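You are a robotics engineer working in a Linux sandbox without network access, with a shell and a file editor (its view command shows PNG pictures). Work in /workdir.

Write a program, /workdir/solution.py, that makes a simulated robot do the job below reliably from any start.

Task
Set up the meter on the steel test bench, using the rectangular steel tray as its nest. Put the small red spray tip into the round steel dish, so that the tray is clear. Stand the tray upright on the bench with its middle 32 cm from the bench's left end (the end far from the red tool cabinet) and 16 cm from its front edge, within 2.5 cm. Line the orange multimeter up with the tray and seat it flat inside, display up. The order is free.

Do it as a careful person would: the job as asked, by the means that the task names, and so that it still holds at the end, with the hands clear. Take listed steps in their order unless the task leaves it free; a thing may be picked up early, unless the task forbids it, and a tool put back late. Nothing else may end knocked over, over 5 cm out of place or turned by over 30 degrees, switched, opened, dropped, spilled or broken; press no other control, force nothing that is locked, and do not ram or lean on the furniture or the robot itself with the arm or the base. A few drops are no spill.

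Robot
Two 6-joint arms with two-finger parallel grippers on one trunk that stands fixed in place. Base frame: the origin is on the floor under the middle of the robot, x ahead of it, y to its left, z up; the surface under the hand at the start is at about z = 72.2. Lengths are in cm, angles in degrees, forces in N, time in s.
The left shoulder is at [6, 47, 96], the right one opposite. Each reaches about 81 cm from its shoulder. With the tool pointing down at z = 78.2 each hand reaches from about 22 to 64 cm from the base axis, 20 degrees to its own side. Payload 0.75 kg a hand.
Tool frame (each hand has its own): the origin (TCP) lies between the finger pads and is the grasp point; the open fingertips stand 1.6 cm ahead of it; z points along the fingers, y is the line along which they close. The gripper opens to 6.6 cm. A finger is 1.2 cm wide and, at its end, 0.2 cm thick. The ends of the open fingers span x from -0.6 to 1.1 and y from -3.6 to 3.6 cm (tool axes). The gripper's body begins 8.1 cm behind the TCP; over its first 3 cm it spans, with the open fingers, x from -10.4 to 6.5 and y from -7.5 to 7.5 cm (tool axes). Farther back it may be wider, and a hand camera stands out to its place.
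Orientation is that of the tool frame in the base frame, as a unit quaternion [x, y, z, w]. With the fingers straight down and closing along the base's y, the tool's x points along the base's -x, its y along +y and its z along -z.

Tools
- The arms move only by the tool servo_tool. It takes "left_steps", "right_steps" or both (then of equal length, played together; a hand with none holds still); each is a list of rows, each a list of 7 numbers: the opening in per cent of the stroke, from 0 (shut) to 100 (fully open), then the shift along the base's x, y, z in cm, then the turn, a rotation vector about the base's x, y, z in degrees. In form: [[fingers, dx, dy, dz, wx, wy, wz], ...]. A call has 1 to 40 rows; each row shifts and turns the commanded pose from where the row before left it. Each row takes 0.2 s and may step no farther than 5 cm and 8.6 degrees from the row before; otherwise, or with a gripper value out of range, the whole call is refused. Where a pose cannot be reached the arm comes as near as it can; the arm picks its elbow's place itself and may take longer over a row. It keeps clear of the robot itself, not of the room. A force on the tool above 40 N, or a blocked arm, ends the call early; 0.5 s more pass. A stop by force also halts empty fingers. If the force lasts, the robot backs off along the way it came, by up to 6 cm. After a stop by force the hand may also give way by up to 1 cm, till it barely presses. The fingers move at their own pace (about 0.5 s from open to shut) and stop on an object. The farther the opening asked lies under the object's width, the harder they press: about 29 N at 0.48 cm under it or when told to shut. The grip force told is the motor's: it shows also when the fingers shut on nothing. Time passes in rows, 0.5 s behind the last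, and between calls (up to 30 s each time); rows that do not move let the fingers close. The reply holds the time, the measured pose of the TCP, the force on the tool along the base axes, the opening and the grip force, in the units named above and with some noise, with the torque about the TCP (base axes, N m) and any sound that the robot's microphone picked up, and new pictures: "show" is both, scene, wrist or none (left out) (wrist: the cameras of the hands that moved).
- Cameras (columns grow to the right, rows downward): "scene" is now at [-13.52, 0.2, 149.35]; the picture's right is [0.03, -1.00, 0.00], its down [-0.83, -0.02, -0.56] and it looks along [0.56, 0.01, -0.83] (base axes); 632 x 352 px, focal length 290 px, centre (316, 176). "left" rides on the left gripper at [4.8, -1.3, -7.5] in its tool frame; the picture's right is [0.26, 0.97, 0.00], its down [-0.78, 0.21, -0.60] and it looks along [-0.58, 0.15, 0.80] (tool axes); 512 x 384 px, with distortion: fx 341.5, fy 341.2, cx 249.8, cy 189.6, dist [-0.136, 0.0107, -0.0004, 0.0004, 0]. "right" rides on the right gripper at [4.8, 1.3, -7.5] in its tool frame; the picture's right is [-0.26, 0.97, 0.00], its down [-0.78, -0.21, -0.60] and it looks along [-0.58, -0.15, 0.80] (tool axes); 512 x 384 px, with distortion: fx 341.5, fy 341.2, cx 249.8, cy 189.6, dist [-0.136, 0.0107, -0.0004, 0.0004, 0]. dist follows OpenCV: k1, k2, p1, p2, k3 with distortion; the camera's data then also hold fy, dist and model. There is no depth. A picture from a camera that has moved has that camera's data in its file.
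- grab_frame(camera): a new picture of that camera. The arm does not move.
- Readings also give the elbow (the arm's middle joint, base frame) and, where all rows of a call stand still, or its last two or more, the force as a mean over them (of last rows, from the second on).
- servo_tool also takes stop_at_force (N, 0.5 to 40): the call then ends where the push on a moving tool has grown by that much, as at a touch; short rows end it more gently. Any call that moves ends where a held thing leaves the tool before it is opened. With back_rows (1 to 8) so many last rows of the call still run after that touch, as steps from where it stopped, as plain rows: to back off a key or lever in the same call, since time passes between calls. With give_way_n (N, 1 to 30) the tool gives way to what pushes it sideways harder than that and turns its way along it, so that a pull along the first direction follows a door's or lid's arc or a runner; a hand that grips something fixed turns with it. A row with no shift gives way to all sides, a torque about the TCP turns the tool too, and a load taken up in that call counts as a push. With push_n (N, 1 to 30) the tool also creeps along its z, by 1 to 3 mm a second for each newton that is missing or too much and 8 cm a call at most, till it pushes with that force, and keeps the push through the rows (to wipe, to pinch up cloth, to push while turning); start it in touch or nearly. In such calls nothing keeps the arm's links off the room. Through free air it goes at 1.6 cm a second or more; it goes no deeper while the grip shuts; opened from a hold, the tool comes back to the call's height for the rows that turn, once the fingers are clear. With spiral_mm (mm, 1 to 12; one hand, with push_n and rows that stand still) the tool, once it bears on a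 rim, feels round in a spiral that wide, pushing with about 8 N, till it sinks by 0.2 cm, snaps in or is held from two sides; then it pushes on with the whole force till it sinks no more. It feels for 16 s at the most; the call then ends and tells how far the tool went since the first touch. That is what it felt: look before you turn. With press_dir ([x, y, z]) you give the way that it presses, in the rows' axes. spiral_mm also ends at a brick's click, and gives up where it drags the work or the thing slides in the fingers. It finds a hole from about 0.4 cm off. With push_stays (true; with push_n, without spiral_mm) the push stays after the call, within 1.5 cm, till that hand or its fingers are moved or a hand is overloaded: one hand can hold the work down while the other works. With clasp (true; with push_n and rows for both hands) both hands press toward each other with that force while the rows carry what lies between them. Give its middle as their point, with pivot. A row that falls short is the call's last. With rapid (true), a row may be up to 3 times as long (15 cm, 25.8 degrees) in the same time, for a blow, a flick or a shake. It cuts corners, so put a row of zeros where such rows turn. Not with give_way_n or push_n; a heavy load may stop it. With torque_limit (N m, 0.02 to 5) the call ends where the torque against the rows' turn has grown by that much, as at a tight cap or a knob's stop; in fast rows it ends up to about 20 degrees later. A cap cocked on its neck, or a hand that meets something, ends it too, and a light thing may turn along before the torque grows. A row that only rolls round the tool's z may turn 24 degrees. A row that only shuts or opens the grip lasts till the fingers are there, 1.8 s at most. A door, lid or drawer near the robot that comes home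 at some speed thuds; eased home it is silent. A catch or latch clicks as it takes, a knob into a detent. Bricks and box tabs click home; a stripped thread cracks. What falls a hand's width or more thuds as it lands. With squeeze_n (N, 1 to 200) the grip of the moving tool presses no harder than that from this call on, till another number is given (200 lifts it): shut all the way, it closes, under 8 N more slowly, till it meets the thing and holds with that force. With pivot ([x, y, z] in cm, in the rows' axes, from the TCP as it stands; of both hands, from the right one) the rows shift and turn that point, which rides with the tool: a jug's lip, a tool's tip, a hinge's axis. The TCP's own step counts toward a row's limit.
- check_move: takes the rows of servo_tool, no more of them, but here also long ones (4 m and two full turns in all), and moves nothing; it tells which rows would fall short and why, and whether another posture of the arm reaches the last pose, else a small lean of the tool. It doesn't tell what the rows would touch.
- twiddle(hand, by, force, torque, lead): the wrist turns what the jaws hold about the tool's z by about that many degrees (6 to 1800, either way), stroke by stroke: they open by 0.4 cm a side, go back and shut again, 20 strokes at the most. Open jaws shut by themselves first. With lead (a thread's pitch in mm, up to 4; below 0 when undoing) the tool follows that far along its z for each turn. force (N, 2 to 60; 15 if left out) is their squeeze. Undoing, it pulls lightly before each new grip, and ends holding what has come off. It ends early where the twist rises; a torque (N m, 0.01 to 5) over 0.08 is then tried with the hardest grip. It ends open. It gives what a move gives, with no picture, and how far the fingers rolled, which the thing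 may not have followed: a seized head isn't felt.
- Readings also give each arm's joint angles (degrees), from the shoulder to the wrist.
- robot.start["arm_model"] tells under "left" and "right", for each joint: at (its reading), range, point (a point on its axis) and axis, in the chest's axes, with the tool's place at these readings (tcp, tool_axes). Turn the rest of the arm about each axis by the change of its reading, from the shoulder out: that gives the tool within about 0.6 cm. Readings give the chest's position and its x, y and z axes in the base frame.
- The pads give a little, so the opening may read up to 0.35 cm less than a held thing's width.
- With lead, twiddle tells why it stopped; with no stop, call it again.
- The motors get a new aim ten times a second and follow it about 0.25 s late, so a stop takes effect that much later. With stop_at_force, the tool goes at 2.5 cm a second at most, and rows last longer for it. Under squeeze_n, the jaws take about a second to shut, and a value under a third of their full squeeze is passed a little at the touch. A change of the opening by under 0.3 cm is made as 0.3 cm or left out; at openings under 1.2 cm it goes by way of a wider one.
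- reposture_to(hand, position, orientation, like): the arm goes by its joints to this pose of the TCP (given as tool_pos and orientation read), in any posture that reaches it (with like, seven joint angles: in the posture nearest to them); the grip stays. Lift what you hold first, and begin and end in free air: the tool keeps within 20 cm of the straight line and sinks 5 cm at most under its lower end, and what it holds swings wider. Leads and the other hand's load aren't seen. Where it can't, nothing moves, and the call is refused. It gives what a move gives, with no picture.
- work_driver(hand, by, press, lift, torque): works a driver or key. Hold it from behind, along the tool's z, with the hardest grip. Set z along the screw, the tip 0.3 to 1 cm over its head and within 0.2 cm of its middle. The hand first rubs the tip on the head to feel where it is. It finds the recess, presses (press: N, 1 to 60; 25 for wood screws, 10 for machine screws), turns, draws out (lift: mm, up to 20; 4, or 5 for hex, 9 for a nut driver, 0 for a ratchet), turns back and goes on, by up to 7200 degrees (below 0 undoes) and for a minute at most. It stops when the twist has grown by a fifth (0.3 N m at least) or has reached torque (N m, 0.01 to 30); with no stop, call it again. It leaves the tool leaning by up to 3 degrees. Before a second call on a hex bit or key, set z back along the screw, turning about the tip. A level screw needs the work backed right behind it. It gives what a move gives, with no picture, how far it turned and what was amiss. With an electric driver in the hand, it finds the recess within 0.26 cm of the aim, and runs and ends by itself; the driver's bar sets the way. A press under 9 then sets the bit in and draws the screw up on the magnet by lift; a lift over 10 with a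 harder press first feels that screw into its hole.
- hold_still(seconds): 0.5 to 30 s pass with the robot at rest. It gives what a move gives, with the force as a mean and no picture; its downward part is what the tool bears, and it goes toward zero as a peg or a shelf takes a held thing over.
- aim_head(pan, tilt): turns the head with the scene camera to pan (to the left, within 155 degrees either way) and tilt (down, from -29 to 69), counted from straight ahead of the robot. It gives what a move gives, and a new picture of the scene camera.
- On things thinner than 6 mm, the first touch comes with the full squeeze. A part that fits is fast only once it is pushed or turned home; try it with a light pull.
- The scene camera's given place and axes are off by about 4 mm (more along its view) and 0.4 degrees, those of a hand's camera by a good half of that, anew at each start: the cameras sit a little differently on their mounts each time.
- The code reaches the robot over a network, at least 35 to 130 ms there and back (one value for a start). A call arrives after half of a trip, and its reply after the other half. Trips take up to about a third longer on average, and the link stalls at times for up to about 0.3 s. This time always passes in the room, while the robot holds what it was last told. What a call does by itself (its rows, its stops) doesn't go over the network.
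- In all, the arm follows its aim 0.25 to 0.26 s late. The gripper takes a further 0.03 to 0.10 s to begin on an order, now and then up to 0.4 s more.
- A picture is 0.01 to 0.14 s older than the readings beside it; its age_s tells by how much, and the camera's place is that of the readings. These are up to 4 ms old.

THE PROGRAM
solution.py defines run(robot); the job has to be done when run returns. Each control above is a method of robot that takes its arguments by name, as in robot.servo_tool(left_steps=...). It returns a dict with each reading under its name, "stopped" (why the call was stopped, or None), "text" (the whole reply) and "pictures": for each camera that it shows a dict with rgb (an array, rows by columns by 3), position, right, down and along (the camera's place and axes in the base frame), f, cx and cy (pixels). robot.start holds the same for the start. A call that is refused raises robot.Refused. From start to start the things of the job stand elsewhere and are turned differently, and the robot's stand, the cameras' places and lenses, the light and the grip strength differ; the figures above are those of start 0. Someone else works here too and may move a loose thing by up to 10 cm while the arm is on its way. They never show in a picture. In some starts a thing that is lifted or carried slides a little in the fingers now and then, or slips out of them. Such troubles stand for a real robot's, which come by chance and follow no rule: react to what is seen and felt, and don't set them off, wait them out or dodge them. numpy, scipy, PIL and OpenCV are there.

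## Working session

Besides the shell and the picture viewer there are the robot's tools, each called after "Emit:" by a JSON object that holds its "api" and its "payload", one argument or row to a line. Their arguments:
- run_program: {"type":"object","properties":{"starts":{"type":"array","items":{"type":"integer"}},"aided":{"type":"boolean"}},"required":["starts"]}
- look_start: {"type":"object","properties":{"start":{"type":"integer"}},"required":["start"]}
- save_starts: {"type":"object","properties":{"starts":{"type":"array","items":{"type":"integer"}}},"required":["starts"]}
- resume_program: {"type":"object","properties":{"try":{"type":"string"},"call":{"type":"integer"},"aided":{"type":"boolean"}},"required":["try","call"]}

Start 0 reads:
time: 0.0
left_tool_pos: [38.5, 33.16, 100.53]
left_orientation: [0.001, 1.0, 0.002, -0.005]
left_force: [-0.2, 0.2, 0.8]
left_torque: [0.03, 0.05, 0.0]
left_gripper_width: 6.59
left_grasp_force: 0.0
left_joint angles: [23.0, 0.1, 0.0, 100.4, 0.1, 80.1, 22.9]
left_elbow: [11.61, 44.61, 126.02]
right_tool_pos: [34.96, -5.63, 98.22]
right_orientation: [-0.001, 1.0, -0.005, -0.004]
right_force: [-0.7, -0.7, -0.2]
right_torque: [-0.05, -0.01, 0.02]
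right_gripper_width: 6.59
right_grasp_force: 0.1
right_joint angles: [55.0, 31.6, 0.0, 58.9, 0.0, 90.3, 54.9]
right_elbow: [17.89, -29.99, 118.4]
chest position: [-0.0, -0.0, 96.0]
chest axes: [[1.0, -0.0002, 0.0], [0.0002, 1.0, 0.0], [0.0, 0.0, 1.0]]
head pan, tilt: [1.5, 55.9]
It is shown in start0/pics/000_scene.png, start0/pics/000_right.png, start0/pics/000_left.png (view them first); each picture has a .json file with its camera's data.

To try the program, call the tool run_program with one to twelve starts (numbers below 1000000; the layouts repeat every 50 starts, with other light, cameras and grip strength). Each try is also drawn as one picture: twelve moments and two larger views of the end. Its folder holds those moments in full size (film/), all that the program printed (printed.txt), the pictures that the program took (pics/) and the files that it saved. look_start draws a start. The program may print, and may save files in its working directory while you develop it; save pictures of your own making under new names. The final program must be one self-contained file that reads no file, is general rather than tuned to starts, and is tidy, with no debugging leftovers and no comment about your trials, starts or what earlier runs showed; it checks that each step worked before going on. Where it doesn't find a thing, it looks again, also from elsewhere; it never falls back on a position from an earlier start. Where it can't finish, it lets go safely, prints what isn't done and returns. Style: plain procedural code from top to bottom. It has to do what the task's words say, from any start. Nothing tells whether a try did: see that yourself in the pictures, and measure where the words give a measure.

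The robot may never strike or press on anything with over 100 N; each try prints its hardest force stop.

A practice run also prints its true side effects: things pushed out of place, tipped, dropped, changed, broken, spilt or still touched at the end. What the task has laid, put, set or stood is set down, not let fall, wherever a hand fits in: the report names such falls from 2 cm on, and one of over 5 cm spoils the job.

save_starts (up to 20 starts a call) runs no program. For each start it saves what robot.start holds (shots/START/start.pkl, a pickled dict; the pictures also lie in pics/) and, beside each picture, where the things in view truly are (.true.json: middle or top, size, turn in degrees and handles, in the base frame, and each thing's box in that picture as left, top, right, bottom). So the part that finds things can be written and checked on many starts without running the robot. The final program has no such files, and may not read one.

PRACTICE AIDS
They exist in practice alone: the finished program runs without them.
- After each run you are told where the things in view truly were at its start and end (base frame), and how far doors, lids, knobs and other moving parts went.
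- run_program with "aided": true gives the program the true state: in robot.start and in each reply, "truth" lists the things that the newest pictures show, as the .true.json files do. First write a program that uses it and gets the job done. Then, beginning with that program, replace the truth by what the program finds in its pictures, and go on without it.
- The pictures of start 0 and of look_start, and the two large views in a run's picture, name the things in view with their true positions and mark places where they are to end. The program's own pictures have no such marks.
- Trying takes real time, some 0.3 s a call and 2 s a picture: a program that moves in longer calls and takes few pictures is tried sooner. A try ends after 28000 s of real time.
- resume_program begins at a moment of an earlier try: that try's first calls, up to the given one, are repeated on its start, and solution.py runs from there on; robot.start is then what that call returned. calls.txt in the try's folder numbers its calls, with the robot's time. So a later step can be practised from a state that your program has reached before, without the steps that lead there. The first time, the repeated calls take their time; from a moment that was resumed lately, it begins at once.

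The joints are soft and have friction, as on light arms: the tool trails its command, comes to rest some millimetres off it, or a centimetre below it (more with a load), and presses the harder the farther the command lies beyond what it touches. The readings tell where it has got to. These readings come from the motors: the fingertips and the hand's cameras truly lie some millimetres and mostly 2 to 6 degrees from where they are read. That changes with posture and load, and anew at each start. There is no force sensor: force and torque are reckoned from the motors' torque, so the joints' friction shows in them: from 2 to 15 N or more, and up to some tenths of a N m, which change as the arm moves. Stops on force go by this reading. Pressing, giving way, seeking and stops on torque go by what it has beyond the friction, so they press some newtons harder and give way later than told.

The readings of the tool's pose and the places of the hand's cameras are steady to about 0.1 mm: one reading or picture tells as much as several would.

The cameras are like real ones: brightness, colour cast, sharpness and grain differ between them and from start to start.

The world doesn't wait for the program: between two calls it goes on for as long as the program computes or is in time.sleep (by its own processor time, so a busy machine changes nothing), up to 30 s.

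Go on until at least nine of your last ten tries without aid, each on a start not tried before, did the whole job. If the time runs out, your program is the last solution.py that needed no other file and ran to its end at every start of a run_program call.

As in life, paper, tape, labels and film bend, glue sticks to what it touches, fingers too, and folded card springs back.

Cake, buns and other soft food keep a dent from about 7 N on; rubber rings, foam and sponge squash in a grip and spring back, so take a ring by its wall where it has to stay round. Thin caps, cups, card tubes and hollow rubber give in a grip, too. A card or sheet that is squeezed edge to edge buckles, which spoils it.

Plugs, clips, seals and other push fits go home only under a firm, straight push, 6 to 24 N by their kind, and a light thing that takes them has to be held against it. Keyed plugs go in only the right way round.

```bash
cd /workdir; ls -laR . | head -50; cat start0/pics/*.json; nproc; python3 -V; pip list 2>/dev/null
```

```text
.:
total 16
drwxr-xr-x  4 agent agent 4096 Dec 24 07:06 .
drwxr-xr-x 22 root  root  4096 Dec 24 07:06 ..
drwxr-xr-x  2 agent agent 4096 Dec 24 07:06 pics
drwxr-xr-x  3 agent agent 4096 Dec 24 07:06 start0

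./pics:
total 8
drwxr-xr-x 2 agent agent 4096 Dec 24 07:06 .
drwxr-xr-x 4 agent agent 4096 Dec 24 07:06 ..

./start0:
total 12
drwxr-xr-x 3 agent agent 4096 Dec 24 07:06 .
drwxr-xr-x 4 agent agent 4096 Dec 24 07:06 ..
drwxr-xr-x 2 agent agent 4096 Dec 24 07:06 pics

./start0/pics:
total 752
drwxr-xr-x 2 agent agent   4096 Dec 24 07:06 .
drwxr-xr-x 3 agent agent   4096 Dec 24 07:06 ..
-rw-r--r-- 1 agent agent    270 Jan  1  1970 000_left.json
-rw-r--r-- 1 agent agent 197013 Jan  1  1970 000_left.png
-rw-r--r-- 1 agent agent    274 Jan  1  1970 000_right.json
-rw-r--r-- 1 agent agent 245552 Jan  1  1970 000_right.png
-rw-r--r-- 1 agent agent    194 Jan  1  1970 000_scene.json
-rw-r--r-- 1 agent agent 301693 Jan  1  1970 000_scene.png
{"position": [33.87, 31.93, 108.0], "right": [-0.2556, 0.9668, 0.0036], "down": [0.7809, 0.2042, 0.5904], "along": [0.57, 0.1537, -0.8071], "f": 341.5, "cx": 249.8, "cy": 189.6, "fy": 341.2, "dist": [-0.136, 0.0107, -0.0004, 0.0004, 0], "model": "radial", "age_s": 0.03}{"position": [30.21, -4.27, 105.74], "right": [0.2541, 0.967, -0.0137], "down": [0.779, -0.1962, 0.5956], "along": [0.5733, -0.1621, -0.8031], "f": 341.5, "cx": 249.8, "cy": 189.6, "fy": 341.2, "dist": [-0.136, 0.0107, -0.0004, 0.0004, 0], "model": "radial", "age_s": 0.024}{"position": [-13.52, 0.2, 149.35], "right": [0.0266, -0.9996, 0.0], "down": [-0.8276, -0.022, -0.5609], "along": [0.5607, 0.0149, -0.8279], "f": 289.8, "cx": 316.0, "cy": 176.0, "age_s": 0.033}2
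Python 3.13.15
```

View /workdir/start0/pics/000_scene.png

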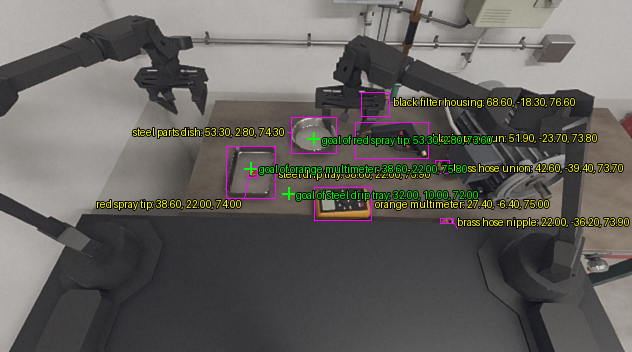

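View /workdir/start0/pics/000_right.png

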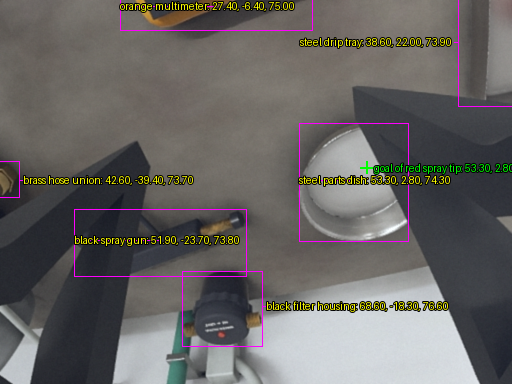

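View /workdir/start0/pics/000_left.png

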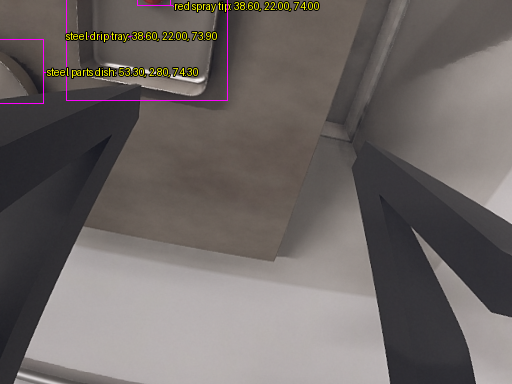

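Emit:
{"api": "save_starts", "payload": {
  "starts": [0,1,2,3,4,5,6,7,8,9,10,11,12,13,14,15,16,17,18,19]
}}

```text
shots/0: start.pkl, pics/000_scene.true.json, pics/000_right.true.json, pics/000_left.true.json
shots/1: start.pkl, pics/000_scene.true.json, pics/000_right.true.json, pics/000_left.true.json
shots/2: start.pkl, pics/000_scene.true.json, pics/000_right.true.json, pics/000_left.true.json
shots/3: start.pkl, pics/000_scene.true.json, pics/000_right.true.json, pics/000_left.true.json
shots/4: start.pkl, pics/000_scene.true.json, pics/000_right.true.json, pics/000_left.true.json
shots/5: start.pkl, pics/000_scene.true.json, pics/000_right.true.json, pics/000_left.true.json
shots/6: start.pkl, pics/000_scene.true.json, pics/000_right.true.json, pics/000_left.true.json
shots/7: start.pkl, pics/000_scene.true.json, pics/000_right.true.json, pics/000_left.true.json
shots/8: start.pkl, pics/000_scene.true.json, pics/000_right.true.json, pics/000_left.true.json
shots/9: start.pkl, pics/000_scene.true.json, pics/000_right.true.json, pics/000_left.true.json
shots/10: start.pkl, pics/000_scene.true.json, pics/000_right.true.json, pics/000_left.true.json
shots/11: start.pkl, pics/000_scene.true.json, pics/000_right.true.json, pics/000_left.true.json
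shots/12: start.pkl, pics/000_scene.true.json, pics/000_right.true.json, pics/000_left.true.json
shots/13: start.pkl, pics/000_scene.true.json, pics/000_right.true.json, pics/000_left.true.json
shots/14: start.pkl, pics/000_scene.true.json, pics/000_right.true.json, pics/000_left.true.json
shots/15: start.pkl, pics/000_scene.true.json, pics/000_right.true.json, pics/000_left.true.json
shots/16: start.pkl, pics/000_scene.true.json, pics/000_right.true.json, pics/000_left.true.json
shots/17: start.pkl, pics/000_scene.true.json, pics/000_right.true.json, pics/000_left.true.json
shots/18: start.pkl, pics/000_scene.true.json, pics/000_right.true.json, pics/000_left.true.json
shots/19: start.pkl, pics/000_scene.true.json, pics/000_right.true.json, pics/000_left.true.json
```

```bash
cd /workdir; ls -R shots/0; cat shots/0/pics/000_scene.true.json; echo; python3 -c "
import pickle,pprint
s=pickle.load(open('shots/0/start.pkl','rb'))
for k,v in s.items():
    if k=='pictures':
        for c,p in v.items(): print(c,{a:(b if a!='rgb' else b.shape) for a,b in p.items()})
    else: print(k,':',v)
"; pip list 2>/dev/null; python3 -c "import cv2,scipy,numpy;print(cv2.__version__,scipy.__version__,numpy.__version__)"; python3 -c "import matplotlib"
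```

```text
shots/0:
pics
start.pkl

shots/0/pics:
000_left.json
000_left.png
000_left.true.json
000_right.json
000_right.png
000_right.true.json
000_scene.json
000_scene.png
000_scene.true.json
{"time_s": 0.0, "things": [{"name": "red spray tip", "centre": [38.6, 22.0, 74.0], "size": [2.8, 2.8, 2.9], "yaw": -90.0, "tilt": 0, "foot_top_z": [72.6, 75.5], "box": [248, 167, 257, 177]}, {"name": "parts dish", "top": [53.3, 2.8, 73.6], "size": [9.4, 9.4], "yaw": -103.0}, {"name": "steel drip tray", "centre": [38.6, 22.0, 73.9], "size": [13.0, 18.0, 3.5], "yaw": -90.0, "tilt": 0, "foot_top_z": [72.2, 75.7], "box": [226, 146, 275, 198]}, {"name": "the steel test bench", "top": [37.0, 15.0, 72.2], "size": [40.0, 32.0], "yaw": -90.0}, {"name": "orange multimeter", "centre": [27.4, -6.4, 75.0], "size": [9.8, 16.0, 5.6], "yaw": 5.0, "tilt": 0, "foot_top_z": [72.2, 77.8], "box": [314, 187, 371, 220]}, {"name": "drip tray", "top": [38.6, 22.0, 72.6], "size": [12.4, 17.4], "yaw": -90.0}, {"name": "steel parts dish", "centre": [53.3, 2.8, 74.3], "size": [15.0, 14.6, 4.2], "yaw": -103.0, "tilt": 0, "foot_top_z": [72.2, 76.4], "box": [291, 117, 336, 153]}, {"name": "black spray gun", "centre": [51.9, -23.7, 73.8], "size": [22.3, 14.9, 3.2], "yaw": -80.0, "tilt": 0, "foot_top_z": [72.2, 75.4], "box": [355, 122, 428, 158]}, {"name": "brass hose nipple", "centre": [22.0, -36.2, 73.9], "size": [3.5, 3.0, 3.5], "yaw": -50.0, "tilt": 0, "foot_top_z": [72.2, 75.7], "box": [440, 218, 453, 223]}, {"name": "black filter housing", "centre": [68.6, -18.3, 76.6], "size": [10.6, 8.2, 8.8], "yaw": -90.0, "tilt": 0, "foot_top_z": [72.2, 80.9], "box": [361, 92, 389, 116]}, {"name": "brass hose union", "centre": [42.6, -39.4, 73.7], "size": [3.9, 3.4, 3.0], "yaw": -110.0, "tilt": 0, "foot_top_z": [72.2,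 75.2], "box": [435, 160, 449, 173]}]}
stopped : None
text : time: 0.0
left_tool_pos: [38.5, 33.16, 100.53]
left_orientation: [0.001, 1.0, 0.002, -0.005]
left_force: [-0.2, 0.2, 0.8]
left_torque: [0.03, 0.05, 0.0]
left_gripper_width: 6.59
left_grasp_force: 0.0
left_joint angles: [23.0, 0.1, 0.0, 100.4, 0.1, 80.1, 22.9]
left_elbow: [11.61, 44.61, 126.02]
right_tool_pos: [34.96, -5.63, 98.22]
right_orientation: [-0.001, 1.0, -0.005, -0.004]
right_force: [-0.7, -0.7, -0.2]
right_torque: [-0.05, -0.01, 0.02]
right_gripper_width: 6.59
right_grasp_force: 0.1
right_joint angles: [55.0, 31.6, 0.0, 58.9, 0.0, 90.3, 54.9]
right_elbow: [17.89, -29.99, 118.4]
chest position: [-0.0, -0.0, 96.0]
chest axes: [[1.0, -0.0002, 0.0], [0.0002, 1.0, 0.0], [0.0, 0.0, 1.0]]
head pan, tilt: [1.5, 55.9]
time : 0.0
left_tool_pos : [38.5, 33.16, 100.53]
left_orientation : [0.001, 1.0, 0.002, -0.005]
left_force : [-0.2, 0.2, 0.8]
left_torque : [0.03, 0.05, 0.0]
left_gripper_width : 6.59
left_grasp_force : 0.0
left_joint angles : [23.0, 0.1, 0.0, 100.4, 0.1, 80.1, 22.9]
left_elbow : [11.61, 44.61, 126.02]
right_tool_pos : [34.96, -5.63, 98.22]
right_orientation : [-0.001, 1.0, -0.005, -0.004]
right_force : [-0.7, -0.7, -0.2]
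right_torque : [-0.05, -0.01, 0.02]
right_gripper_width : 6.59
right_grasp_force : 0.1
right_joint angles : [55.0, 31.6, 0.0, 58.9, 0.0, 90.3, 54.9]
right_elbow : [17.89, -29.99, 118.4]
chest position : [-0.0, -0.0, 96.0]
chest axes : [[1.0, -0.0002, 0.0], [0.0002, 1.0, 0.0], [0.0, 0.0, 1.0]]
head pan, tilt : [1.5, 55.9]
scene {'position': array([-13.52,   0.2 , 149.35]), 'right': array([ 0.0266, -0.9996,  0.    ]), 'down': array([-0.8276, -0.022 , -0.5609]), 'along': array([ 0.5607,  0.0149, -0.8279]), 'f': 289.8, 'cx': 316.0, 'cy': 176.0, 'age_s': 0.033, 'rgb': (352, 632, 3)}
right {'position': array([ 30.21,  -4.27, 105.74]), 'right': array([ 0.2541,  0.967 , -0.0137]), 'down': array([ 0.779 , -0.1962,  0.5956]), 'along': array([ 0.5733, -0.1621, -0.8031]), 'f': 341.5, 'cx': 249.8, 'cy': 189.6, 'fy': 341.2, 'dist': array([-0.136 ,  0.0107, -0.0004,  0.0004,  0.    ]), 'model': 'radial', 'age_s': 0.024, 'rgb': (384, 512, 3)}
left {'position': array([ 33.87,  31.93, 108.  ]), 'right': array([-0.2556,  0.9668,  0.0036]), 'down': array([0.7809, 0.2042, 0.5904]), 'along': array([ 0.57  ,  0.1537, -0.8071]), 'f': 341.5, 'cx': 249.8, 'cy': 189.6, 'fy': 341.2, 'dist': array([-0.136 ,  0.0107, -0.0004,  0.0004,  0.    ]), 'model': 'radial', 'age_s': 0.03, 'rgb': (384, 512, 3)}
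arm_model : {'left': {'at': [23.0, 0.14, 0.0, 100.42, 0.09, 80.1, 22.89], 'range': [[-175.0, 175.0], [-104.0, 70.0], [0.0, 0.0], [2.0, 178.0], [-175.0, 175.0], [-105.0, 126.0], [-175.0, 175.0]], 'point': [[6.0, 47.0, -4.81], [6.0, 47.0, 0.0], [6.0, 47.0, 0.0], [11.55, 44.65, 29.99], [29.65, 36.96, 26.32], [38.69, 33.12, 24.49], [38.58, 33.15, 14.01]], 'axis': [[0.0, 0.0, -1.0], [0.3907, 0.9205, 0.0], [0.0, 0.0, 0.0], [0.3907, 0.9205, 0.0], [-0.9049, 0.3841, 0.1832], [0.3905, 0.9206, -0.0015], [0.0111, -0.0031, 0.9999]], 'slides': [False, False, False, False, False, False, False], 'tcp': [38.48, 33.18, 4.52], 'tool_axes': [[-0.9999, 0.0009, 0.0103], [0.001, 1.0, 0.0031], [-0.0103, 0.0031, -0.9999]]}, 'right': {'at': [55.04, 31.58, 0.0, 58.87, -0.03, 90.33, 54.91], 'range': [[-175.0, 175.0], [-104.0, 70.0], [0.0, 0.0], [2.0, 178.0], [-175.0, 175.0], [-105.0, 126.0], [-175.0, 175.0]], 'point': [[6.0, -47.0, -4.8], [6.0, -47.0, 0.0], [6.0, -47.0, 0.0], [17.91, -29.97, 22.44], [29.37, -13.58, 22.28], [35.1, -5.38, 22.21], [35.02, -5.5, 11.73]], 'axis': [[0.0, 0.0, 1.0], [-0.8195, 0.573, 0.0], [0.0, 0.0, 0.0], [-0.8195, 0.573, 0.0], [0.573, 0.8195, -0.0078], [-0.8195, 0.573, -0.0005], [-0.0073, -0.0113, -0.9999]], 'slides': [False, False, False, False, False, False, False], 'tcp': [34.96, -5.61, 2.23], 'tool_axes': [[-1.0, -0.0014, 0.0065], [-0.0015, 0.9999, -0.0113], [-0.0065, -0.0113, -0.9999]]}}
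4.12.0 1.16.1 2.3.5Traceback (most recent call last):
  File "<string>", line 1, in <module>
    import matplotlib
ModuleNotFoundError: No module named 'matplotlib'
```

Emit:
{"api": "save_starts", "payload": {
  "starts": [20,21,22,23,24,25,26,27,28,29]
}}

```text
shots/20: start.pkl, pics/000_scene.true.json, pics/000_right.true.json, pics/000_left.true.json
shots/21: start.pkl, pics/000_scene.true.json, pics/000_right.true.json, pics/000_left.true.json
shots/22: start.pkl, pics/000_scene.true.json, pics/000_right.true.json, pics/000_left.true.json
shots/23: start.pkl, pics/000_scene.true.json, pics/000_right.true.json, pics/000_left.true.json
shots/24: start.pkl, pics/000_scene.true.json, pics/000_right.true.json, pics/000_left.true.json
shots/25: start.pkl, pics/000_scene.true.json, pics/000_right.true.json, pics/000_left.true.json
shots/26: start.pkl, pics/000_scene.true.json, pics/000_right.true.json, pics/000_left.true.json
shots/27: start.pkl, pics/000_scene.true.json, pics/000_right.true.json, pics/000_left.true.json
shots/28: start.pkl, pics/000_scene.true.json, pics/000_right.true.json, pics/000_left.true.json
shots/29: start.pkl, pics/000_scene.true.json, pics/000_right.true.json, pics/000_left.true.json
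```

```bash
cd /workdir; mkdir -p dev viz; cat > dev/list.py <<'E'
import json,pickle,sys,numpy as np,glob,cv2
for i in range(int(sys.argv[1]),int(sys.argv[2])):
    T={}
    for c in ['scene','left','right']:
        for t in json.load(open(f'shots/{i}/pics/000_{c}.true.json'))['things']: T.setdefault(t['name'],t)
    s=pickle.load(open(f'shots/{i}/start.pkl','rb'))
    print('==',i,s['left_tool_pos'],s['right_tool_pos'],s['head pan, tilt'],s['chest position'],s['pictures']['scene']['position'],s['pictures']['scene']['f'])
    for n,t in sorted(T.items()):
        print('    ',n,t.get('centre',t.get('top')),t['size'],t['yaw'],t.get('tilt',''))
E
python3 dev/list.py 0 12
python3 - <<'E'
import cv2,numpy as np
for k in range(5):
    ims=[cv2.imread(f'/workdir/shots/{i}/pics/000_scene.png') for i in range(k*6,k*6+6)]
    cv2.imwrite(f'/workdir/viz/sc{k}.png',np.vstack([np.hstack(ims[j*2:j*2+2]) for j in range(3)]))
E
```

```text
== 0 [38.5, 33.16, 100.53] [34.96, -5.63, 98.22] [1.5, 55.9] [-0.0, -0.0, 96.0] [-13.52   0.2  149.35] 289.8
     black filter housing [68.6, -18.3, 76.6] [10.6, 8.2, 8.8] -90.0 0
     black spray gun [51.9, -23.7, 73.8] [22.3, 14.9, 3.2] -80.0 0
     brass hose nipple [22.0, -36.2, 73.9] [3.5, 3.0, 3.5] -50.0 0
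     brass hose union [42.6, -39.4, 73.7] [3.9, 3.4, 3.0] -110.0 0
     drip tray [38.6, 22.0, 72.6] [12.4, 17.4] -90.0 
     orange multimeter [27.4, -6.4, 75.0] [9.8, 16.0, 5.6] 5.0 0
     parts dish [53.3, 2.8, 73.6] [9.4, 9.4] -103.0 
     red spray tip [38.6, 22.0, 74.0] [2.8, 2.8, 2.9] -90.0 0
     steel drip tray [38.6, 22.0, 73.9] [13.0, 18.0, 3.5] -90.0 0
     steel parts dish [53.3, 2.8, 74.3] [15.0, 14.6, 4.2] -103.0 0
     the steel test bench [37.0, 15.0, 72.2] [40.0, 32.0] -90.0 
== 1 [42.37, 23.66, 100.51] [34.43, -8.05, 98.07] [-0.9, 50.1] [-0.01, -0.01, 96.0] [-1.294e+01 -1.300e-01  1.501e+02] 280.2
     black spray gun [60.3, -25.2, 73.8] [22.3, 14.9, 3.2] -80.0 0
     brass hose nipple [37.0, -41.2, 73.9] [3.5, 3.0, 3.5] -50.0 0
     brass hose union [51.0, -40.9, 73.7] [3.9, 3.4, 3.0] -110.0 0
     drip tray [47.0, 20.5, 72.6] [12.4, 17.4] -90.0 
     orange multimeter [38.0, -13.0, 75.0] [9.8, 16.0, 5.6] 77.0 0
     parts dish [67.1, 14.0, 73.6] [9.4, 9.4] -113.0 
     red spray tip [47.0, 20.5, 74.0] [2.8, 2.8, 2.9] -90.0 0
     steel drip tray [47.0, 20.5, 73.9] [13.0, 18.0, 3.5] -90.0 0
     steel parts dish [67.1, 14.0, 74.3] [15.0, 14.6, 4.2] -113.0 0
     the steel test bench [52.0, 10.0, 72.2] [40.0, 32.0] -90.0 
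== 2 [35.18, 22.69, 103.07] [35.04, -4.57, 102.2] [9.0, 57.7] [0.0, -0.01, 96.0] [-13.79   1.1  149.12] 220.3
     black spray gun [53.1, -23.7, 73.8] [22.3, 14.9, 3.2] -80.0 0
     brass hose nipple [22.0, -36.2, 73.9] [3.5, 3.0, 3.5] -50.0 0
     drip tray [39.8, 22.0, 72.6] [12.4, 17.4] -90.0 Traceback (most recent call last):
  File "/workdir/dev/list.py", line 9, in <module>
    print('    ',n,t.get('centre',t.get('top')),t['size'],t['yaw'],t.get('tilt',''))
                                                ~^^^^^^^^
KeyError: 'size'
```

```bash
cd /workdir; sed -i "s/t\['size'\],t\['yaw'\]/t.get('size',t),t.get('yaw')/" dev/list.py; python3 dev/list.py 0 30 | grep -v -e ' drip tray \[.*72.6' -e brass -e '     parts dish'
```

```text
== 0 [38.5, 33.16, 100.53] [34.96, -5.63, 98.22] [1.5, 55.9] [-0.0, -0.0, 96.0] [-13.52   0.2  149.35] 289.8
     black filter housing [68.6, -18.3, 76.6] [10.6, 8.2, 8.8] -90.0 0
     black spray gun [51.9, -23.7, 73.8] [22.3, 14.9, 3.2] -80.0 0
     orange multimeter [27.4, -6.4, 75.0] [9.8, 16.0, 5.6] 5.0 0
     red spray tip [38.6, 22.0, 74.0] [2.8, 2.8, 2.9] -90.0 0
     steel drip tray [38.6, 22.0, 73.9] [13.0, 18.0, 3.5] -90.0 0
     steel parts dish [53.3, 2.8, 74.3] [15.0, 14.6, 4.2] -103.0 0
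     the steel test bench [37.0, 15.0, 72.2] [40.0, 32.0] -90.0 
== 1 [42.37, 23.66, 100.51] [34.43, -8.05, 98.07] [-0.9, 50.1] [-0.01, -0.01, 96.0] [-1.294e+01 -1.300e-01  1.501e+02] 280.2
     black spray gun [60.3, -25.2, 73.8] [22.3, 14.9, 3.2] -80.0 0
     orange multimeter [38.0, -13.0, 75.0] [9.8, 16.0, 5.6] 77.0 0
     red spray tip [47.0, 20.5, 74.0] [2.8, 2.8, 2.9] -90.0 0
     steel drip tray [47.0, 20.5, 73.9] [13.0, 18.0, 3.5] -90.0 0
     steel parts dish [67.1, 14.0, 74.3] [15.0, 14.6, 4.2] -113.0 0
     the steel test bench [52.0, 10.0, 72.2] [40.0, 32.0] -90.0 
== 2 [35.18, 22.69, 103.07] [35.04, -4.57, 102.2] [9.0, 57.7] [0.0, -0.01, 96.0] [-13.79   1.1  149.12] 220.3
     black spray gun [53.1, -23.7, 73.8] [22.3, 14.9, 3.2] -80.0 0
     drive isolator [68.6, -11.1, 120.9] {'name': 'drive isolator', 'centre': [68.6, -11.1, 120.9], 'handles': [[67.9, -11.1, 120.9]], 'moves': 'turns', 'axis': [1.0, 0.0, 0.0], 'pivot': [69.6, -11.1, 120.9], 'now': 0.0, 'shut_open': [0.0, 90.0], 'box': [388, 0, 408, 10]} None 
     orange multimeter [28.1, -8.9, 75.0] [9.8, 16.0, 5.6] 38.0 0
     red spray tip [39.8, 22.0, 74.0] [2.8, 2.8, 2.9] -90.0 0
     steel drip tray [39.8, 22.0, 73.9] [13.0, 18.0, 3.5] -90.0 0
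     steel parts dish [59.8, 7.0, 74.3] [15.0, 14.6, 4.2] -90.0 0
     the steel test bench [37.0, 15.0, 72.2] [40.0, 32.0] -90.0 
== 3 [37.61, 24.72, 105.77] [34.09, -9.62, 100.77] [2.0, 49.4] [-0.02, -0.02, 95.99] [-12.87   0.28 150.19] 240.3
     black spray gun [57.8, -23.7, 73.8] [22.3, 14.9, 3.2] -80.0 0
     drive isolator [73.6, -11.1, 120.9] {'name': 'drive isolator', 'centre': [73.6, -11.1, 120.9], 'handles': [[72.9, -11.1, 120.9]], 'moves': 'turns', 'axis': [1.0, 0.0, 0.0], 'pivot': [74.6, -11.1, 120.9], 'now': 0.0, 'shut_open': [0.0, 90.0], 'box': [352, 25, 370, 41]} None 
     orange multimeter [38.1, -18.4, 75.0] [9.8, 16.0, 5.6] -27.0 0
     red spray tip [44.5, 22.0, 74.0] [2.8, 2.8, 2.9] -90.0 0
     steel drip tray [44.5, 22.0, 73.9] [13.0, 18.0, 3.5] -90.0 0
     steel parts dish [64.5, 7.0, 74.3] [15.0, 14.6, 4.2] -90.0 0
     the steel test bench [42.0, 15.0, 72.2] [40.0, 32.0] -90.0 
== 4 [35.39, 22.37, 107.09] [32.9, -13.13, 101.44] [7.2, 48.7] [-0.0, 0.0, 95.99] [-12.87   1.   150.29] 266.2
     black spray gun [55.5, -28.7, 73.8] [22.3, 14.9, 3.2] -80.0 0
     orange multimeter [31.6, -19.6, 75.0] [9.8, 16.0, 5.6] 150.0 0
     red spray tip [42.2, 17.0, 74.0] [2.8, 2.8, 2.9] -90.0 0
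     steel drip tray [42.2, 17.0, 73.9] [13.0, 18.0, 3.5] -90.0 0
     steel parts dish [57.3, -6.0, 74.3] [15.0, 14.6, 4.2] -80.0 0
     the steel test bench [42.0, 10.0, 72.2] [40.0, 32.0] -90.0 
== 5 [38.87, 24.11, 97.49] [39.18, -14.43, 94.95] [-11.8, 50.0] [-0.0, 0.01, 96.0] [-13.09  -1.59 150.11] 254.2
     black filter housing [64.4, -23.3, 76.6] [10.6, 8.2, 8.8] -90.0 0
     black spray gun [47.7, -28.7, 73.8] [22.3, 14.9, 3.2] -80.0 0
     drive isolator [73.6, -16.1, 120.9] {'name': 'drive isolator', 'centre': [73.6, -16.1, 120.9], 'handles': [[72.9, -16.1, 120.9]], 'moves': 'turns', 'axis': [1.0, 0.0, 0.0], 'pivot': [74.6, -16.1, 120.9], 'now': 0.0, 'shut_open': [0.0, 90.0], 'box': [297, 11, 316, 28]} None 
     orange multimeter [31.2, -22.1, 75.0] [9.8, 16.0, 5.6] -180.0 0
     red spray tip [34.4, 17.0, 74.0] [2.8, 2.8, 2.9] -90.0 0
     steel drip tray [34.4, 17.0, 73.9] [13.0, 18.0, 3.5] -90.0 0
     steel parts dish [58.9, 5.2, 74.3] [15.0, 14.6, 4.2] 108.0 0
     the steel test bench [42.0, 10.0, 72.2] [40.0, 32.0] -90.0 
== 6 [36.04, 21.17, 104.97] [33.79, -10.51, 104.83] [14.9, 57.5] [-0.01, -0.0, 96.0] [-13.93   1.8  149.15] 222.3
     drive isolator [68.6, -16.1, 120.9] {'name': 'drive isolator', 'centre': [68.6, -16.1, 120.9], 'handles': [[67.9, -16.1, 120.9]], 'moves': 'turns', 'axis': [1.0, 0.0, 0.0], 'pivot': [69.6, -16.1, 120.9], 'now': 0.0, 'shut_open': [0.0, 90.0], 'box': [440, 0, 462, 17]} None 
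     orange multimeter [31.6, -20.8, 75.0] [9.8, 16.0, 5.6] -36.0 0
     red spray tip [40.6, 17.0, 74.0] [2.8, 2.8, 2.9] -90.0 0
     steel drip tray [40.6, 17.0, 73.9] [13.0, 18.0, 3.5] -90.0 0
     steel parts dish [60.6, 2.0, 74.3] [15.0, 14.6, 4.2] -90.0 0
     the steel test bench [37.0, 10.0, 72.2] [40.0, 32.0] -90.0 
== 7 [39.36, 38.83, 107.35] [28.9, -1.01, 94.77] [6.4, 55.9] [-0.0, 0.02, 95.99] [-13.56   0.81 149.34] 210.0
     black spray gun [58.1, -18.7, 73.8] [22.3, 14.9, 3.2] -80.0 0
     orange multimeter [30.4, -3.6, 75.0] [9.8, 16.0, 5.6] 16.0 0
     red spray tip [44.8, 27.0, 74.0] [2.8, 2.8, 2.9] -90.0 0
     steel drip tray [44.8, 27.0, 73.9] [13.0, 18.0, 3.5] -90.0 0
     steel parts dish [64.8, 12.0, 74.3] [15.0, 14.6, 4.2] -90.0 0
     the steel test bench [42.0, 20.0, 72.2] [40.0, 32.0] -90.0 
== 8 [26.55, 11.74, 107.21] [38.67, -15.84, 97.23] [3.0, 58.4] [0.01, 0.01, 96.01] [-13.8    0.37 149.04] 249.7
     black filter housing [64.6, -23.3, 76.6] [10.6, 8.2, 8.8] -90.0 0
     black spray gun [47.9, -28.7, 73.8] [22.3, 14.9, 3.2] -80.0 0
     orange multimeter [29.0, -13.1, 75.0] [9.8, 16.0, 5.6] 91.0 0
     red spray tip [34.6, 17.0, 74.0] [2.8, 2.8, 2.9] -90.0 0
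     steel drip tray [34.6, 17.0, 73.9] [13.0, 18.0, 3.5] -90.0 0
     steel parts dish [56.4, -7.0, 74.3] [15.0, 14.6, 4.2] 85.0 0
     the steel test bench [42.0, 10.0, 72.2] [40.0, 32.0] -90.0 
== 9 [38.44, 24.01, 99.81] [34.74, -6.79, 99.85] [12.5, 47.4] [-0.02, -0.01, 96.0] [-12.87   1.74 150.48] 228.7
     black spray gun [55.3, -25.0, 73.8] [22.3, 14.9, 3.2] -80.0 0
     orange multimeter [33.7, -18.1, 75.0] [9.8, 16.0, 5.6] -53.0 0
     red spray tip [42.0, 20.7, 74.0] [2.8, 2.8, 2.9] -90.0 0
     steel drip tray [42.0, 20.7, 73.9] [13.0, 18.0, 3.5] -90.0 0
     steel parts dish [62.6, 14.0, 74.3] [15.0, 14.6, 4.2] 160.0 0
     the steel test bench [47.0, 10.0, 72.2] [40.0, 32.0] -90.0 
== 10 [35.0, 22.97, 107.86] [28.69, -4.22, 104.06] [6.1, 54.9] [0.01, 0.01, 96.0] [-13.45   0.78 149.48] 261.0
     orange multimeter [40.3, -8.0, 75.0] [9.8, 16.0, 5.6] -90.0 0
     red spray tip [40.3, 22.0, 74.0] [2.8, 2.8, 2.9] -90.0 0
     steel drip tray [40.3, 22.0, 73.9] [13.0, 18.0, 3.5] -90.0 0
     the steel test bench [37.0, 15.0, 72.2] [40.0, 32.0] -90.0 
== 11 [26.51, 11.82, 107.83] [34.08, -9.49, 98.49] [-7.5, 62.3] [0.01, -0.03, 96.02] [-14.29  -0.85 148.59] 213.1
     black filter housing [70.8, -23.3, 76.6] [10.6, 8.2, 8.8] -90.0 0
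     black spray gun [54.1, -28.7, 73.8] [22.3, 14.9, 3.2] -80.0 0
     orange multimeter [29.5, -17.2, 75.0] [9.8, 16.0, 5.6] 154.0 0
     red spray tip [40.8, 17.0, 74.0] [2.8, 2.8, 2.9] -90.0 0
     steel drip tray [40.8, 17.0, 73.9] [13.0, 18.0, 3.5] -90.0 0
     steel parts dish [60.8, 2.0, 74.3] [15.0, 14.6, 4.2] -90.0 0
     the steel test bench [42.0, 10.0, 72.2] [40.0, 32.0] -90.0 
== 12 [32.61, 13.94, 100.5] [31.57, -16.03, 103.91] [6.4, 58.7] [0.0, 0.02, 95.99] [-13.87   0.77 149.  ] 269.3
     black spray gun [50.3, -32.6, 73.8] [22.3, 14.9, 3.2] -80.0 0
     orange multimeter [31.3, -26.7, 75.0] [9.8, 16.0, 5.6] -158.0 0
     red spray tip [37.0, 13.0, 74.0] [2.8, 2.8, 2.9] -90.0 0
     steel drip tray [37.0, 13.0, 73.9] [13.0, 18.0, 3.5] -90.0 0
     steel parts dish [58.1, 1.1, 74.3] [15.0, 14.6, 4.2] 2.0 0
     the steel test bench [42.0, 10.0, 72.2] [40.0, 32.0] -90.0 
== 13 [41.23, 31.81, 106.47] [34.37, -8.19, 98.53] [16.1, 49.1] [0.0, -0.01, 95.99] [-13.15   2.19 150.24] 210.6
     black filter housing [70.2, -18.3, 76.6] [10.6, 8.2, 8.8] -90.0 0
     black spray gun [53.5, -23.7, 73.8] [22.3, 14.9, 3.2] -80.0 0
     orange multimeter [31.0, -12.3, 75.0] [9.8, 16.0, 5.6] 78.0 0
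     red spray tip [40.2, 22.0, 74.0] [2.8, 2.8, 2.9] -90.0 0
     steel drip tray [40.2, 22.0, 73.9] [13.0, 18.0, 3.5] -90.0 0
     steel parts dish [56.3, 4.3, 74.3] [15.0, 14.6, 4.2] 105.0 0
     the steel test bench [42.0, 15.0, 72.2] [40.0, 32.0] -90.0 
== 14 [43.08, 31.5, 99.97] [33.87, -10.19, 99.33] [-1.6, 50.3] [0.01, -0.0, 96.0] [-12.95  -0.21 150.07] 229.1
     black filter housing [67.0, -22.6, 76.6] [10.6, 8.2, 8.8] -90.0 0
     black spray gun [50.3, -27.9, 73.8] [22.3, 14.9, 3.2] -80.0 0
     orange multimeter [30.3, -13.5, 75.0] [9.8, 16.0, 5.6] -150.0 0
     red spray tip [37.0, 17.8, 74.0] [2.8, 2.8, 2.9] -90.0 0
     steel drip tray [37.0, 17.8, 73.9] [13.0, 18.0, 3.5] -90.0 0
     steel parts dish [57.0, 9.0, 74.3] [15.0, 14.6, 4.2] -160.0 0
     the steel test bench [42.0, 15.0, 72.2] [40.0, 32.0] -90.0 
== 15 [41.11, 40.49, 98.84] [28.76, -4.01, 105.48] [1.6, 50.8] [0.01, 0.02, 96.01] [-13.     0.22 150.  ] 278.9
     black spray gun [50.3, -19.4, 73.8] [22.3, 14.9, 3.2] -80.0 0
     orange multimeter [30.2, -10.9, 75.0] [9.8, 16.0, 5.6] 67.0 0
     red spray tip [37.0, 26.3, 74.0] [2.8, 2.8, 2.9] -90.0 0
     steel drip tray [37.0, 26.3, 73.9] [13.0, 18.0, 3.5] -90.0 0
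     steel parts dish [58.0, 10.3, 74.3] [15.0, 14.6, 4.2] 54.0 0
     the steel test bench [42.0, 15.0, 72.2] [40.0, 32.0] -90.0 
== 16 [35.21, 22.51, 100.94] [34.46, -7.89, 98.48] [10.6, 59.6] [0.0, -0.0, 96.0] [-14.04   1.25 148.9 ] 285.7
     black filter housing [67.0, -23.1, 76.6] [10.6, 8.2, 8.8] -90.0 0
     black spray gun [50.3, -28.5, 73.8] [22.3, 14.9, 3.2] -80.0 0
     orange multimeter [32.2, -8.9, 75.0] [9.8, 16.0, 5.6] 12.0 0
     red spray tip [37.0, 17.2, 74.0] [2.8, 2.8, 2.9] -90.0 0
     steel drip tray [37.0, 17.2, 73.9] [13.0, 18.0, 3.5] -90.0 0
     steel parts dish [55.1, -4.9, 74.3] [15.0, 14.6, 4.2] 87.0 0
     the steel test bench [42.0, 15.0, 72.2] [40.0, 32.0] -90.0 
== 17 [33.2, 25.51, 104.02] [28.96, -2.09, 104.62] [-11.7, 54.1] [-0.02, 0.0, 96.03] [-13.48  -1.5  149.58] 223.2
     orange multimeter [28.2, -13.2, 75.0] [9.8, 16.0, 5.6] -176.0 0
     red spray tip [32.0, 21.5, 74.0] [2.8, 2.8, 2.9] -90.0 0
     steel drip tray [32.0, 21.5, 73.9] [13.0, 18.0, 3.5] -90.0 0
     steel parts dish [52.0, 11.5, 74.3] [15.0, 14.6, 4.2] 2.0 0
     the steel test bench [37.0, 10.0, 72.2] [40.0, 32.0] -90.0 
== 18 [39.42, 23.78, 100.87] [34.75, -6.48, 100.02] [7.6, 48.3] [0.01, 0.0, 95.99] [-12.84   1.05 150.35] 265.4
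     black spray gun [55.3, -25.1, 73.8] [22.3, 14.9, 3.2] -80.0 0
     orange multimeter [34.4, -15.3, 75.0] [9.8, 16.0, 5.6] -89.0 0
     red spray tip [42.0, 20.5, 74.0] [2.8, 2.8, 2.9] -90.0 0
     steel drip tray [42.0, 20.5, 73.9] [13.0, 18.0, 3.5] -90.0 0
     steel parts dish [63.6, 8.9, 74.3] [15.0, 14.6, 4.2] -4.0 0
     the steel test bench [47.0, 10.0, 72.2] [40.0, 32.0] -90.0 
== 19 [30.04, 18.71, 107.94] [34.85, -6.07, 96.89] [6.3, 49.4] [-0.01, -0.02, 95.99] [-12.91   0.86 150.21] 218.0
     black filter housing [67.0, -19.5, 76.6] [10.6, 8.2, 8.8] -90.0 0
     black spray gun [50.3, -24.8, 73.8] [22.3, 14.9, 3.2] -80.0 0
     orange multimeter [32.7, -17.3, 75.0] [9.8, 16.0, 5.6] -164.0 0
     red spray tip [37.0, 20.9, 74.0] [2.8, 2.8, 2.9] -90.0 0
     steel drip tray [37.0, 20.9, 73.9] [13.0, 18.0, 3.5] -90.0 0
     steel parts dish [57.5, 0.8, 74.3] [15.0, 14.6, 4.2] 61.0 0
     the steel test bench [42.0, 10.0, 72.2] [40.0, 32.0] -90.0 
== 20 [35.94, 21.43, 105.63] [27.6, -8.8, 106.78] [7.3, 57.4] [-0.01, -0.01, 96.0] [-13.74   0.9  149.16] 244.0
     orange multimeter [30.7, -9.9, 75.0] [9.8, 16.0, 5.6] -88.0 0
     red spray tip [37.0, 20.0, 74.0] [2.8, 2.8, 2.9] -90.0 0
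     steel drip tray [37.0, 20.0, 73.9] [13.0, 18.0, 3.5] -90.0 0
     steel parts dish [56.1, -2.6, 74.3] [15.0, 14.6, 4.2] -13.0 0
     the steel test bench [42.0, 10.0, 72.2] [40.0, 32.0] -90.0 
== 21 [35.82, 21.65, 100.19] [33.28, -12.07, 98.49] [10.4, 50.9] [0.02, 0.0, 95.99] [-13.13   1.39 150.  ] 271.8
     black filter housing [67.0, -27.2, 76.6] [10.6, 8.2, 8.8] -90.0 0
     black spray gun [50.3, -32.6, 73.8] [22.3, 14.9, 3.2] -80.0 0
     orange multimeter [27.5, -21.0, 75.0] [9.8, 16.0, 5.6] 94.0 0
     red spray tip [37.0, 13.1, 74.0] [2.8, 2.8, 2.9] -90.0 0
     steel drip tray [37.0, 13.1, 73.9] [13.0, 18.0, 3.5] -90.0 0
     steel parts dish [56.0, 9.1, 74.3] [15.0, 14.6, 4.2] -77.0 0
     the steel test bench [42.0, 10.0, 72.2] [40.0, 32.0] -90.0 
== 22 [41.15, 43.01, 105.03] [35.37, -0.5, 97.93] [-1.3, 59.3] [-0.01, -0.0, 96.0] [-13.89  -0.15 148.94] 232.2
     black filter housing [72.7, -13.3, 76.6] [10.6, 8.2, 8.8] -90.0 0
     black spray gun [56.0, -18.7, 73.8] [22.3, 14.9, 3.2] -80.0 0
     orange multimeter [31.6, -9.9, 75.0] [9.8, 16.0, 5.6] -133.0 0
     red spray tip [42.7, 27.0, 74.0] [2.8, 2.8, 2.9] -90.0 0
     steel drip tray [42.7, 27.0, 73.9] [13.0, 18.0, 3.5] -90.0 0
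     steel parts dish [62.7, 12.0, 74.3] [15.0, 14.6, 4.2] -90.0 0
     the steel test bench [42.0, 20.0, 72.2] [40.0, 32.0] -90.0 
== 23 [38.05, 28.53, 98.26] [33.99, -9.81, 99.56] [19.1, 54.0] [-0.0, -0.01, 96.0] [-13.72   2.42 149.58] 268.8
     black filter housing [71.3, -18.3, 76.6] [10.6, 8.2, 8.8] -90.0 0
     black spray gun [54.6, -23.7, 73.8] [22.3, 14.9, 3.2] -80.0 0
     drive isolator [73.6, -11.1, 120.9] {'name': 'drive isolator', 'centre': [73.6, -11.1, 120.9], 'handles': [[72.9, -11.1, 120.9]], 'moves': 'turns', 'axis': [1.0, 0.0, 0.0], 'pivot': [74.6, -11.1, 120.9], 'now': 0.0, 'shut_open': [0.0, 90.0], 'box': [461, 0, 486, 8]} None 
     orange multimeter [32.2, -11.9, 75.0] [9.8, 16.0, 5.6] -128.0 0
     red spray tip [41.3, 22.0, 74.0] [2.8, 2.8, 2.9] -90.0 0
     steel drip tray [41.3, 22.0, 73.9] [13.0, 18.0, 3.5] -90.0 0
     steel parts dish [56.1, 4.8, 74.3] [15.0, 14.6, 4.2] -170.0 0
     the steel test bench [42.0, 15.0, 72.2] [40.0, 32.0] -90.0 
== 24 [31.42, 16.37, 107.08] [33.31, -11.92, 103.3] [-12.8, 51.7] [-0.01, -0.01, 95.98] [-13.27  -1.68 149.88] 272.4
     orange multimeter [37.9, -9.9, 75.0] [9.8, 16.0, 5.6] 88.0 0
     red spray tip [42.0, 13.5, 74.0] [2.8, 2.8, 2.9] -90.0 0
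     steel drip tray [42.0, 13.5, 73.9] [13.0, 18.0, 3.5] -90.0 0
     steel parts dish [62.1, 3.9, 74.3] [15.0, 14.6, 4.2] 77.0 0
     the steel test bench [47.0, 10.0, 72.2] [40.0, 32.0] -90.0 
== 25 [38.82, 30.83, 107.18] [35.33, -2.4, 99.74] [7.2, 59.2] [-0.01, -0.01, 96.01] [-13.93   0.85 148.93] 236.6
     black filter housing [67.0, -14.2, 76.6] [10.6, 8.2, 8.8] -90.0 0
     black spray gun [50.3, -19.5, 73.8] [22.3, 14.9, 3.2] -80.0 0
     orange multimeter [30.4, -5.3, 75.0] [9.8, 16.0, 5.6] 84.0 0
     red spray tip [37.0, 26.1, 74.0] [2.8, 2.8, 2.9] -90.0 0
     steel drip tray [37.0, 26.1, 73.9] [13.0, 18.0, 3.5] -90.0 0
     steel parts dish [58.3, 9.9, 74.3] [15.0, 14.6, 4.2] 7.0 0
     the steel test bench [42.0, 15.0, 72.2] [40.0, 32.0] -90.0 
== 26 [33.06, 12.67, 100.03] [33.2, -12.39, 103.24] [22.6, 58.5] [-0.0, 0.01, 96.0] [-14.33   2.65 149.03] 245.8
     black spray gun [50.3, -32.4, 73.8] [22.3, 14.9, 3.2] -80.0 0
     orange multimeter [33.2, -18.1, 75.0] [9.8, 16.0, 5.6] 3.0 0
     red spray tip [37.0, 13.3, 74.0] [2.8, 2.8, 2.9] -90.0 0
     steel drip tray [37.0, 13.3, 73.9] [13.0, 18.0, 3.5] -90.0 0
     steel parts dish [57.0, -8.5, 74.3] [15.0, 14.6, 4.2] -156.0 0
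     the steel test bench [42.0, 10.0, 72.2] [40.0, 32.0] -90.0 
== 27 [39.22, 32.4, 102.45] [28.12, -6.94, 106.66] [12.1, 47.7] [-0.0, -0.0, 96.01] [-12.89   1.67 150.43] 236.9
     orange multimeter [31.0, -15.5, 75.0] [9.8, 16.0, 5.6] -113.0 0
     red spray tip [40.2, 22.0, 74.0] [2.8, 2.8, 2.9] -90.0 0
     steel drip tray [40.2, 22.0, 73.9] [13.0, 18.0, 3.5] -90.0 0
     steel parts dish [57.6, 4.4, 74.3] [15.0, 14.6, 4.2] -21.0 0
     the steel test bench [42.0, 15.0, 72.2] [40.0, 32.0] -90.0 
== 28 [36.14, 21.11, 105.27] [34.72, -6.91, 97.57] [-9.1, 58.3] [0.02, -0.01, 96.01] [-13.87  -1.1  149.06] 220.5
     black filter housing [72.0, -19.2, 76.6] [10.6, 8.2, 8.8] -90.0 0
     black spray gun [55.3, -24.5, 73.8] [22.3, 14.9, 3.2] -80.0 0
     orange multimeter [35.8, -16.1, 75.0] [9.8, 16.0, 5.6] 173.0 0
     red spray tip [42.0, 21.2, 74.0] [2.8, 2.8, 2.9] -90.0 0
     steel drip tray [42.0, 21.2, 73.9] [13.0, 18.0, 3.5] -90.0 0
     steel parts dish [62.9, 12.7, 74.3] [15.0, 14.6, 4.2] -102.0 0
     the steel test bench [47.0, 10.0, 72.2] [40.0, 32.0] -90.0 
== 29 [39.94, 27.68, 105.82] [28.04, -7.29, 105.85] [-6.5, 57.6] [-0.0, -0.01, 96.0] [-13.75  -0.79 149.13] 286.9
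     orange multimeter [35.7, -13.7, 75.0] [9.8, 16.0, 5.6] -159.0 0
     red spray tip [42.2, 17.0, 74.0] [2.8, 2.8, 2.9] -90.0 0
     steel drip tray [42.2, 17.0, 73.9] [13.0, 18.0, 3.5] -90.0 0
     steel parts dish [59.0, -1.4, 74.3] [15.0, 14.6, 4.2] -167.0 0
     the steel test bench [42.0, 10.0, 72.2] [40.0, 32.0] -90.0 
```

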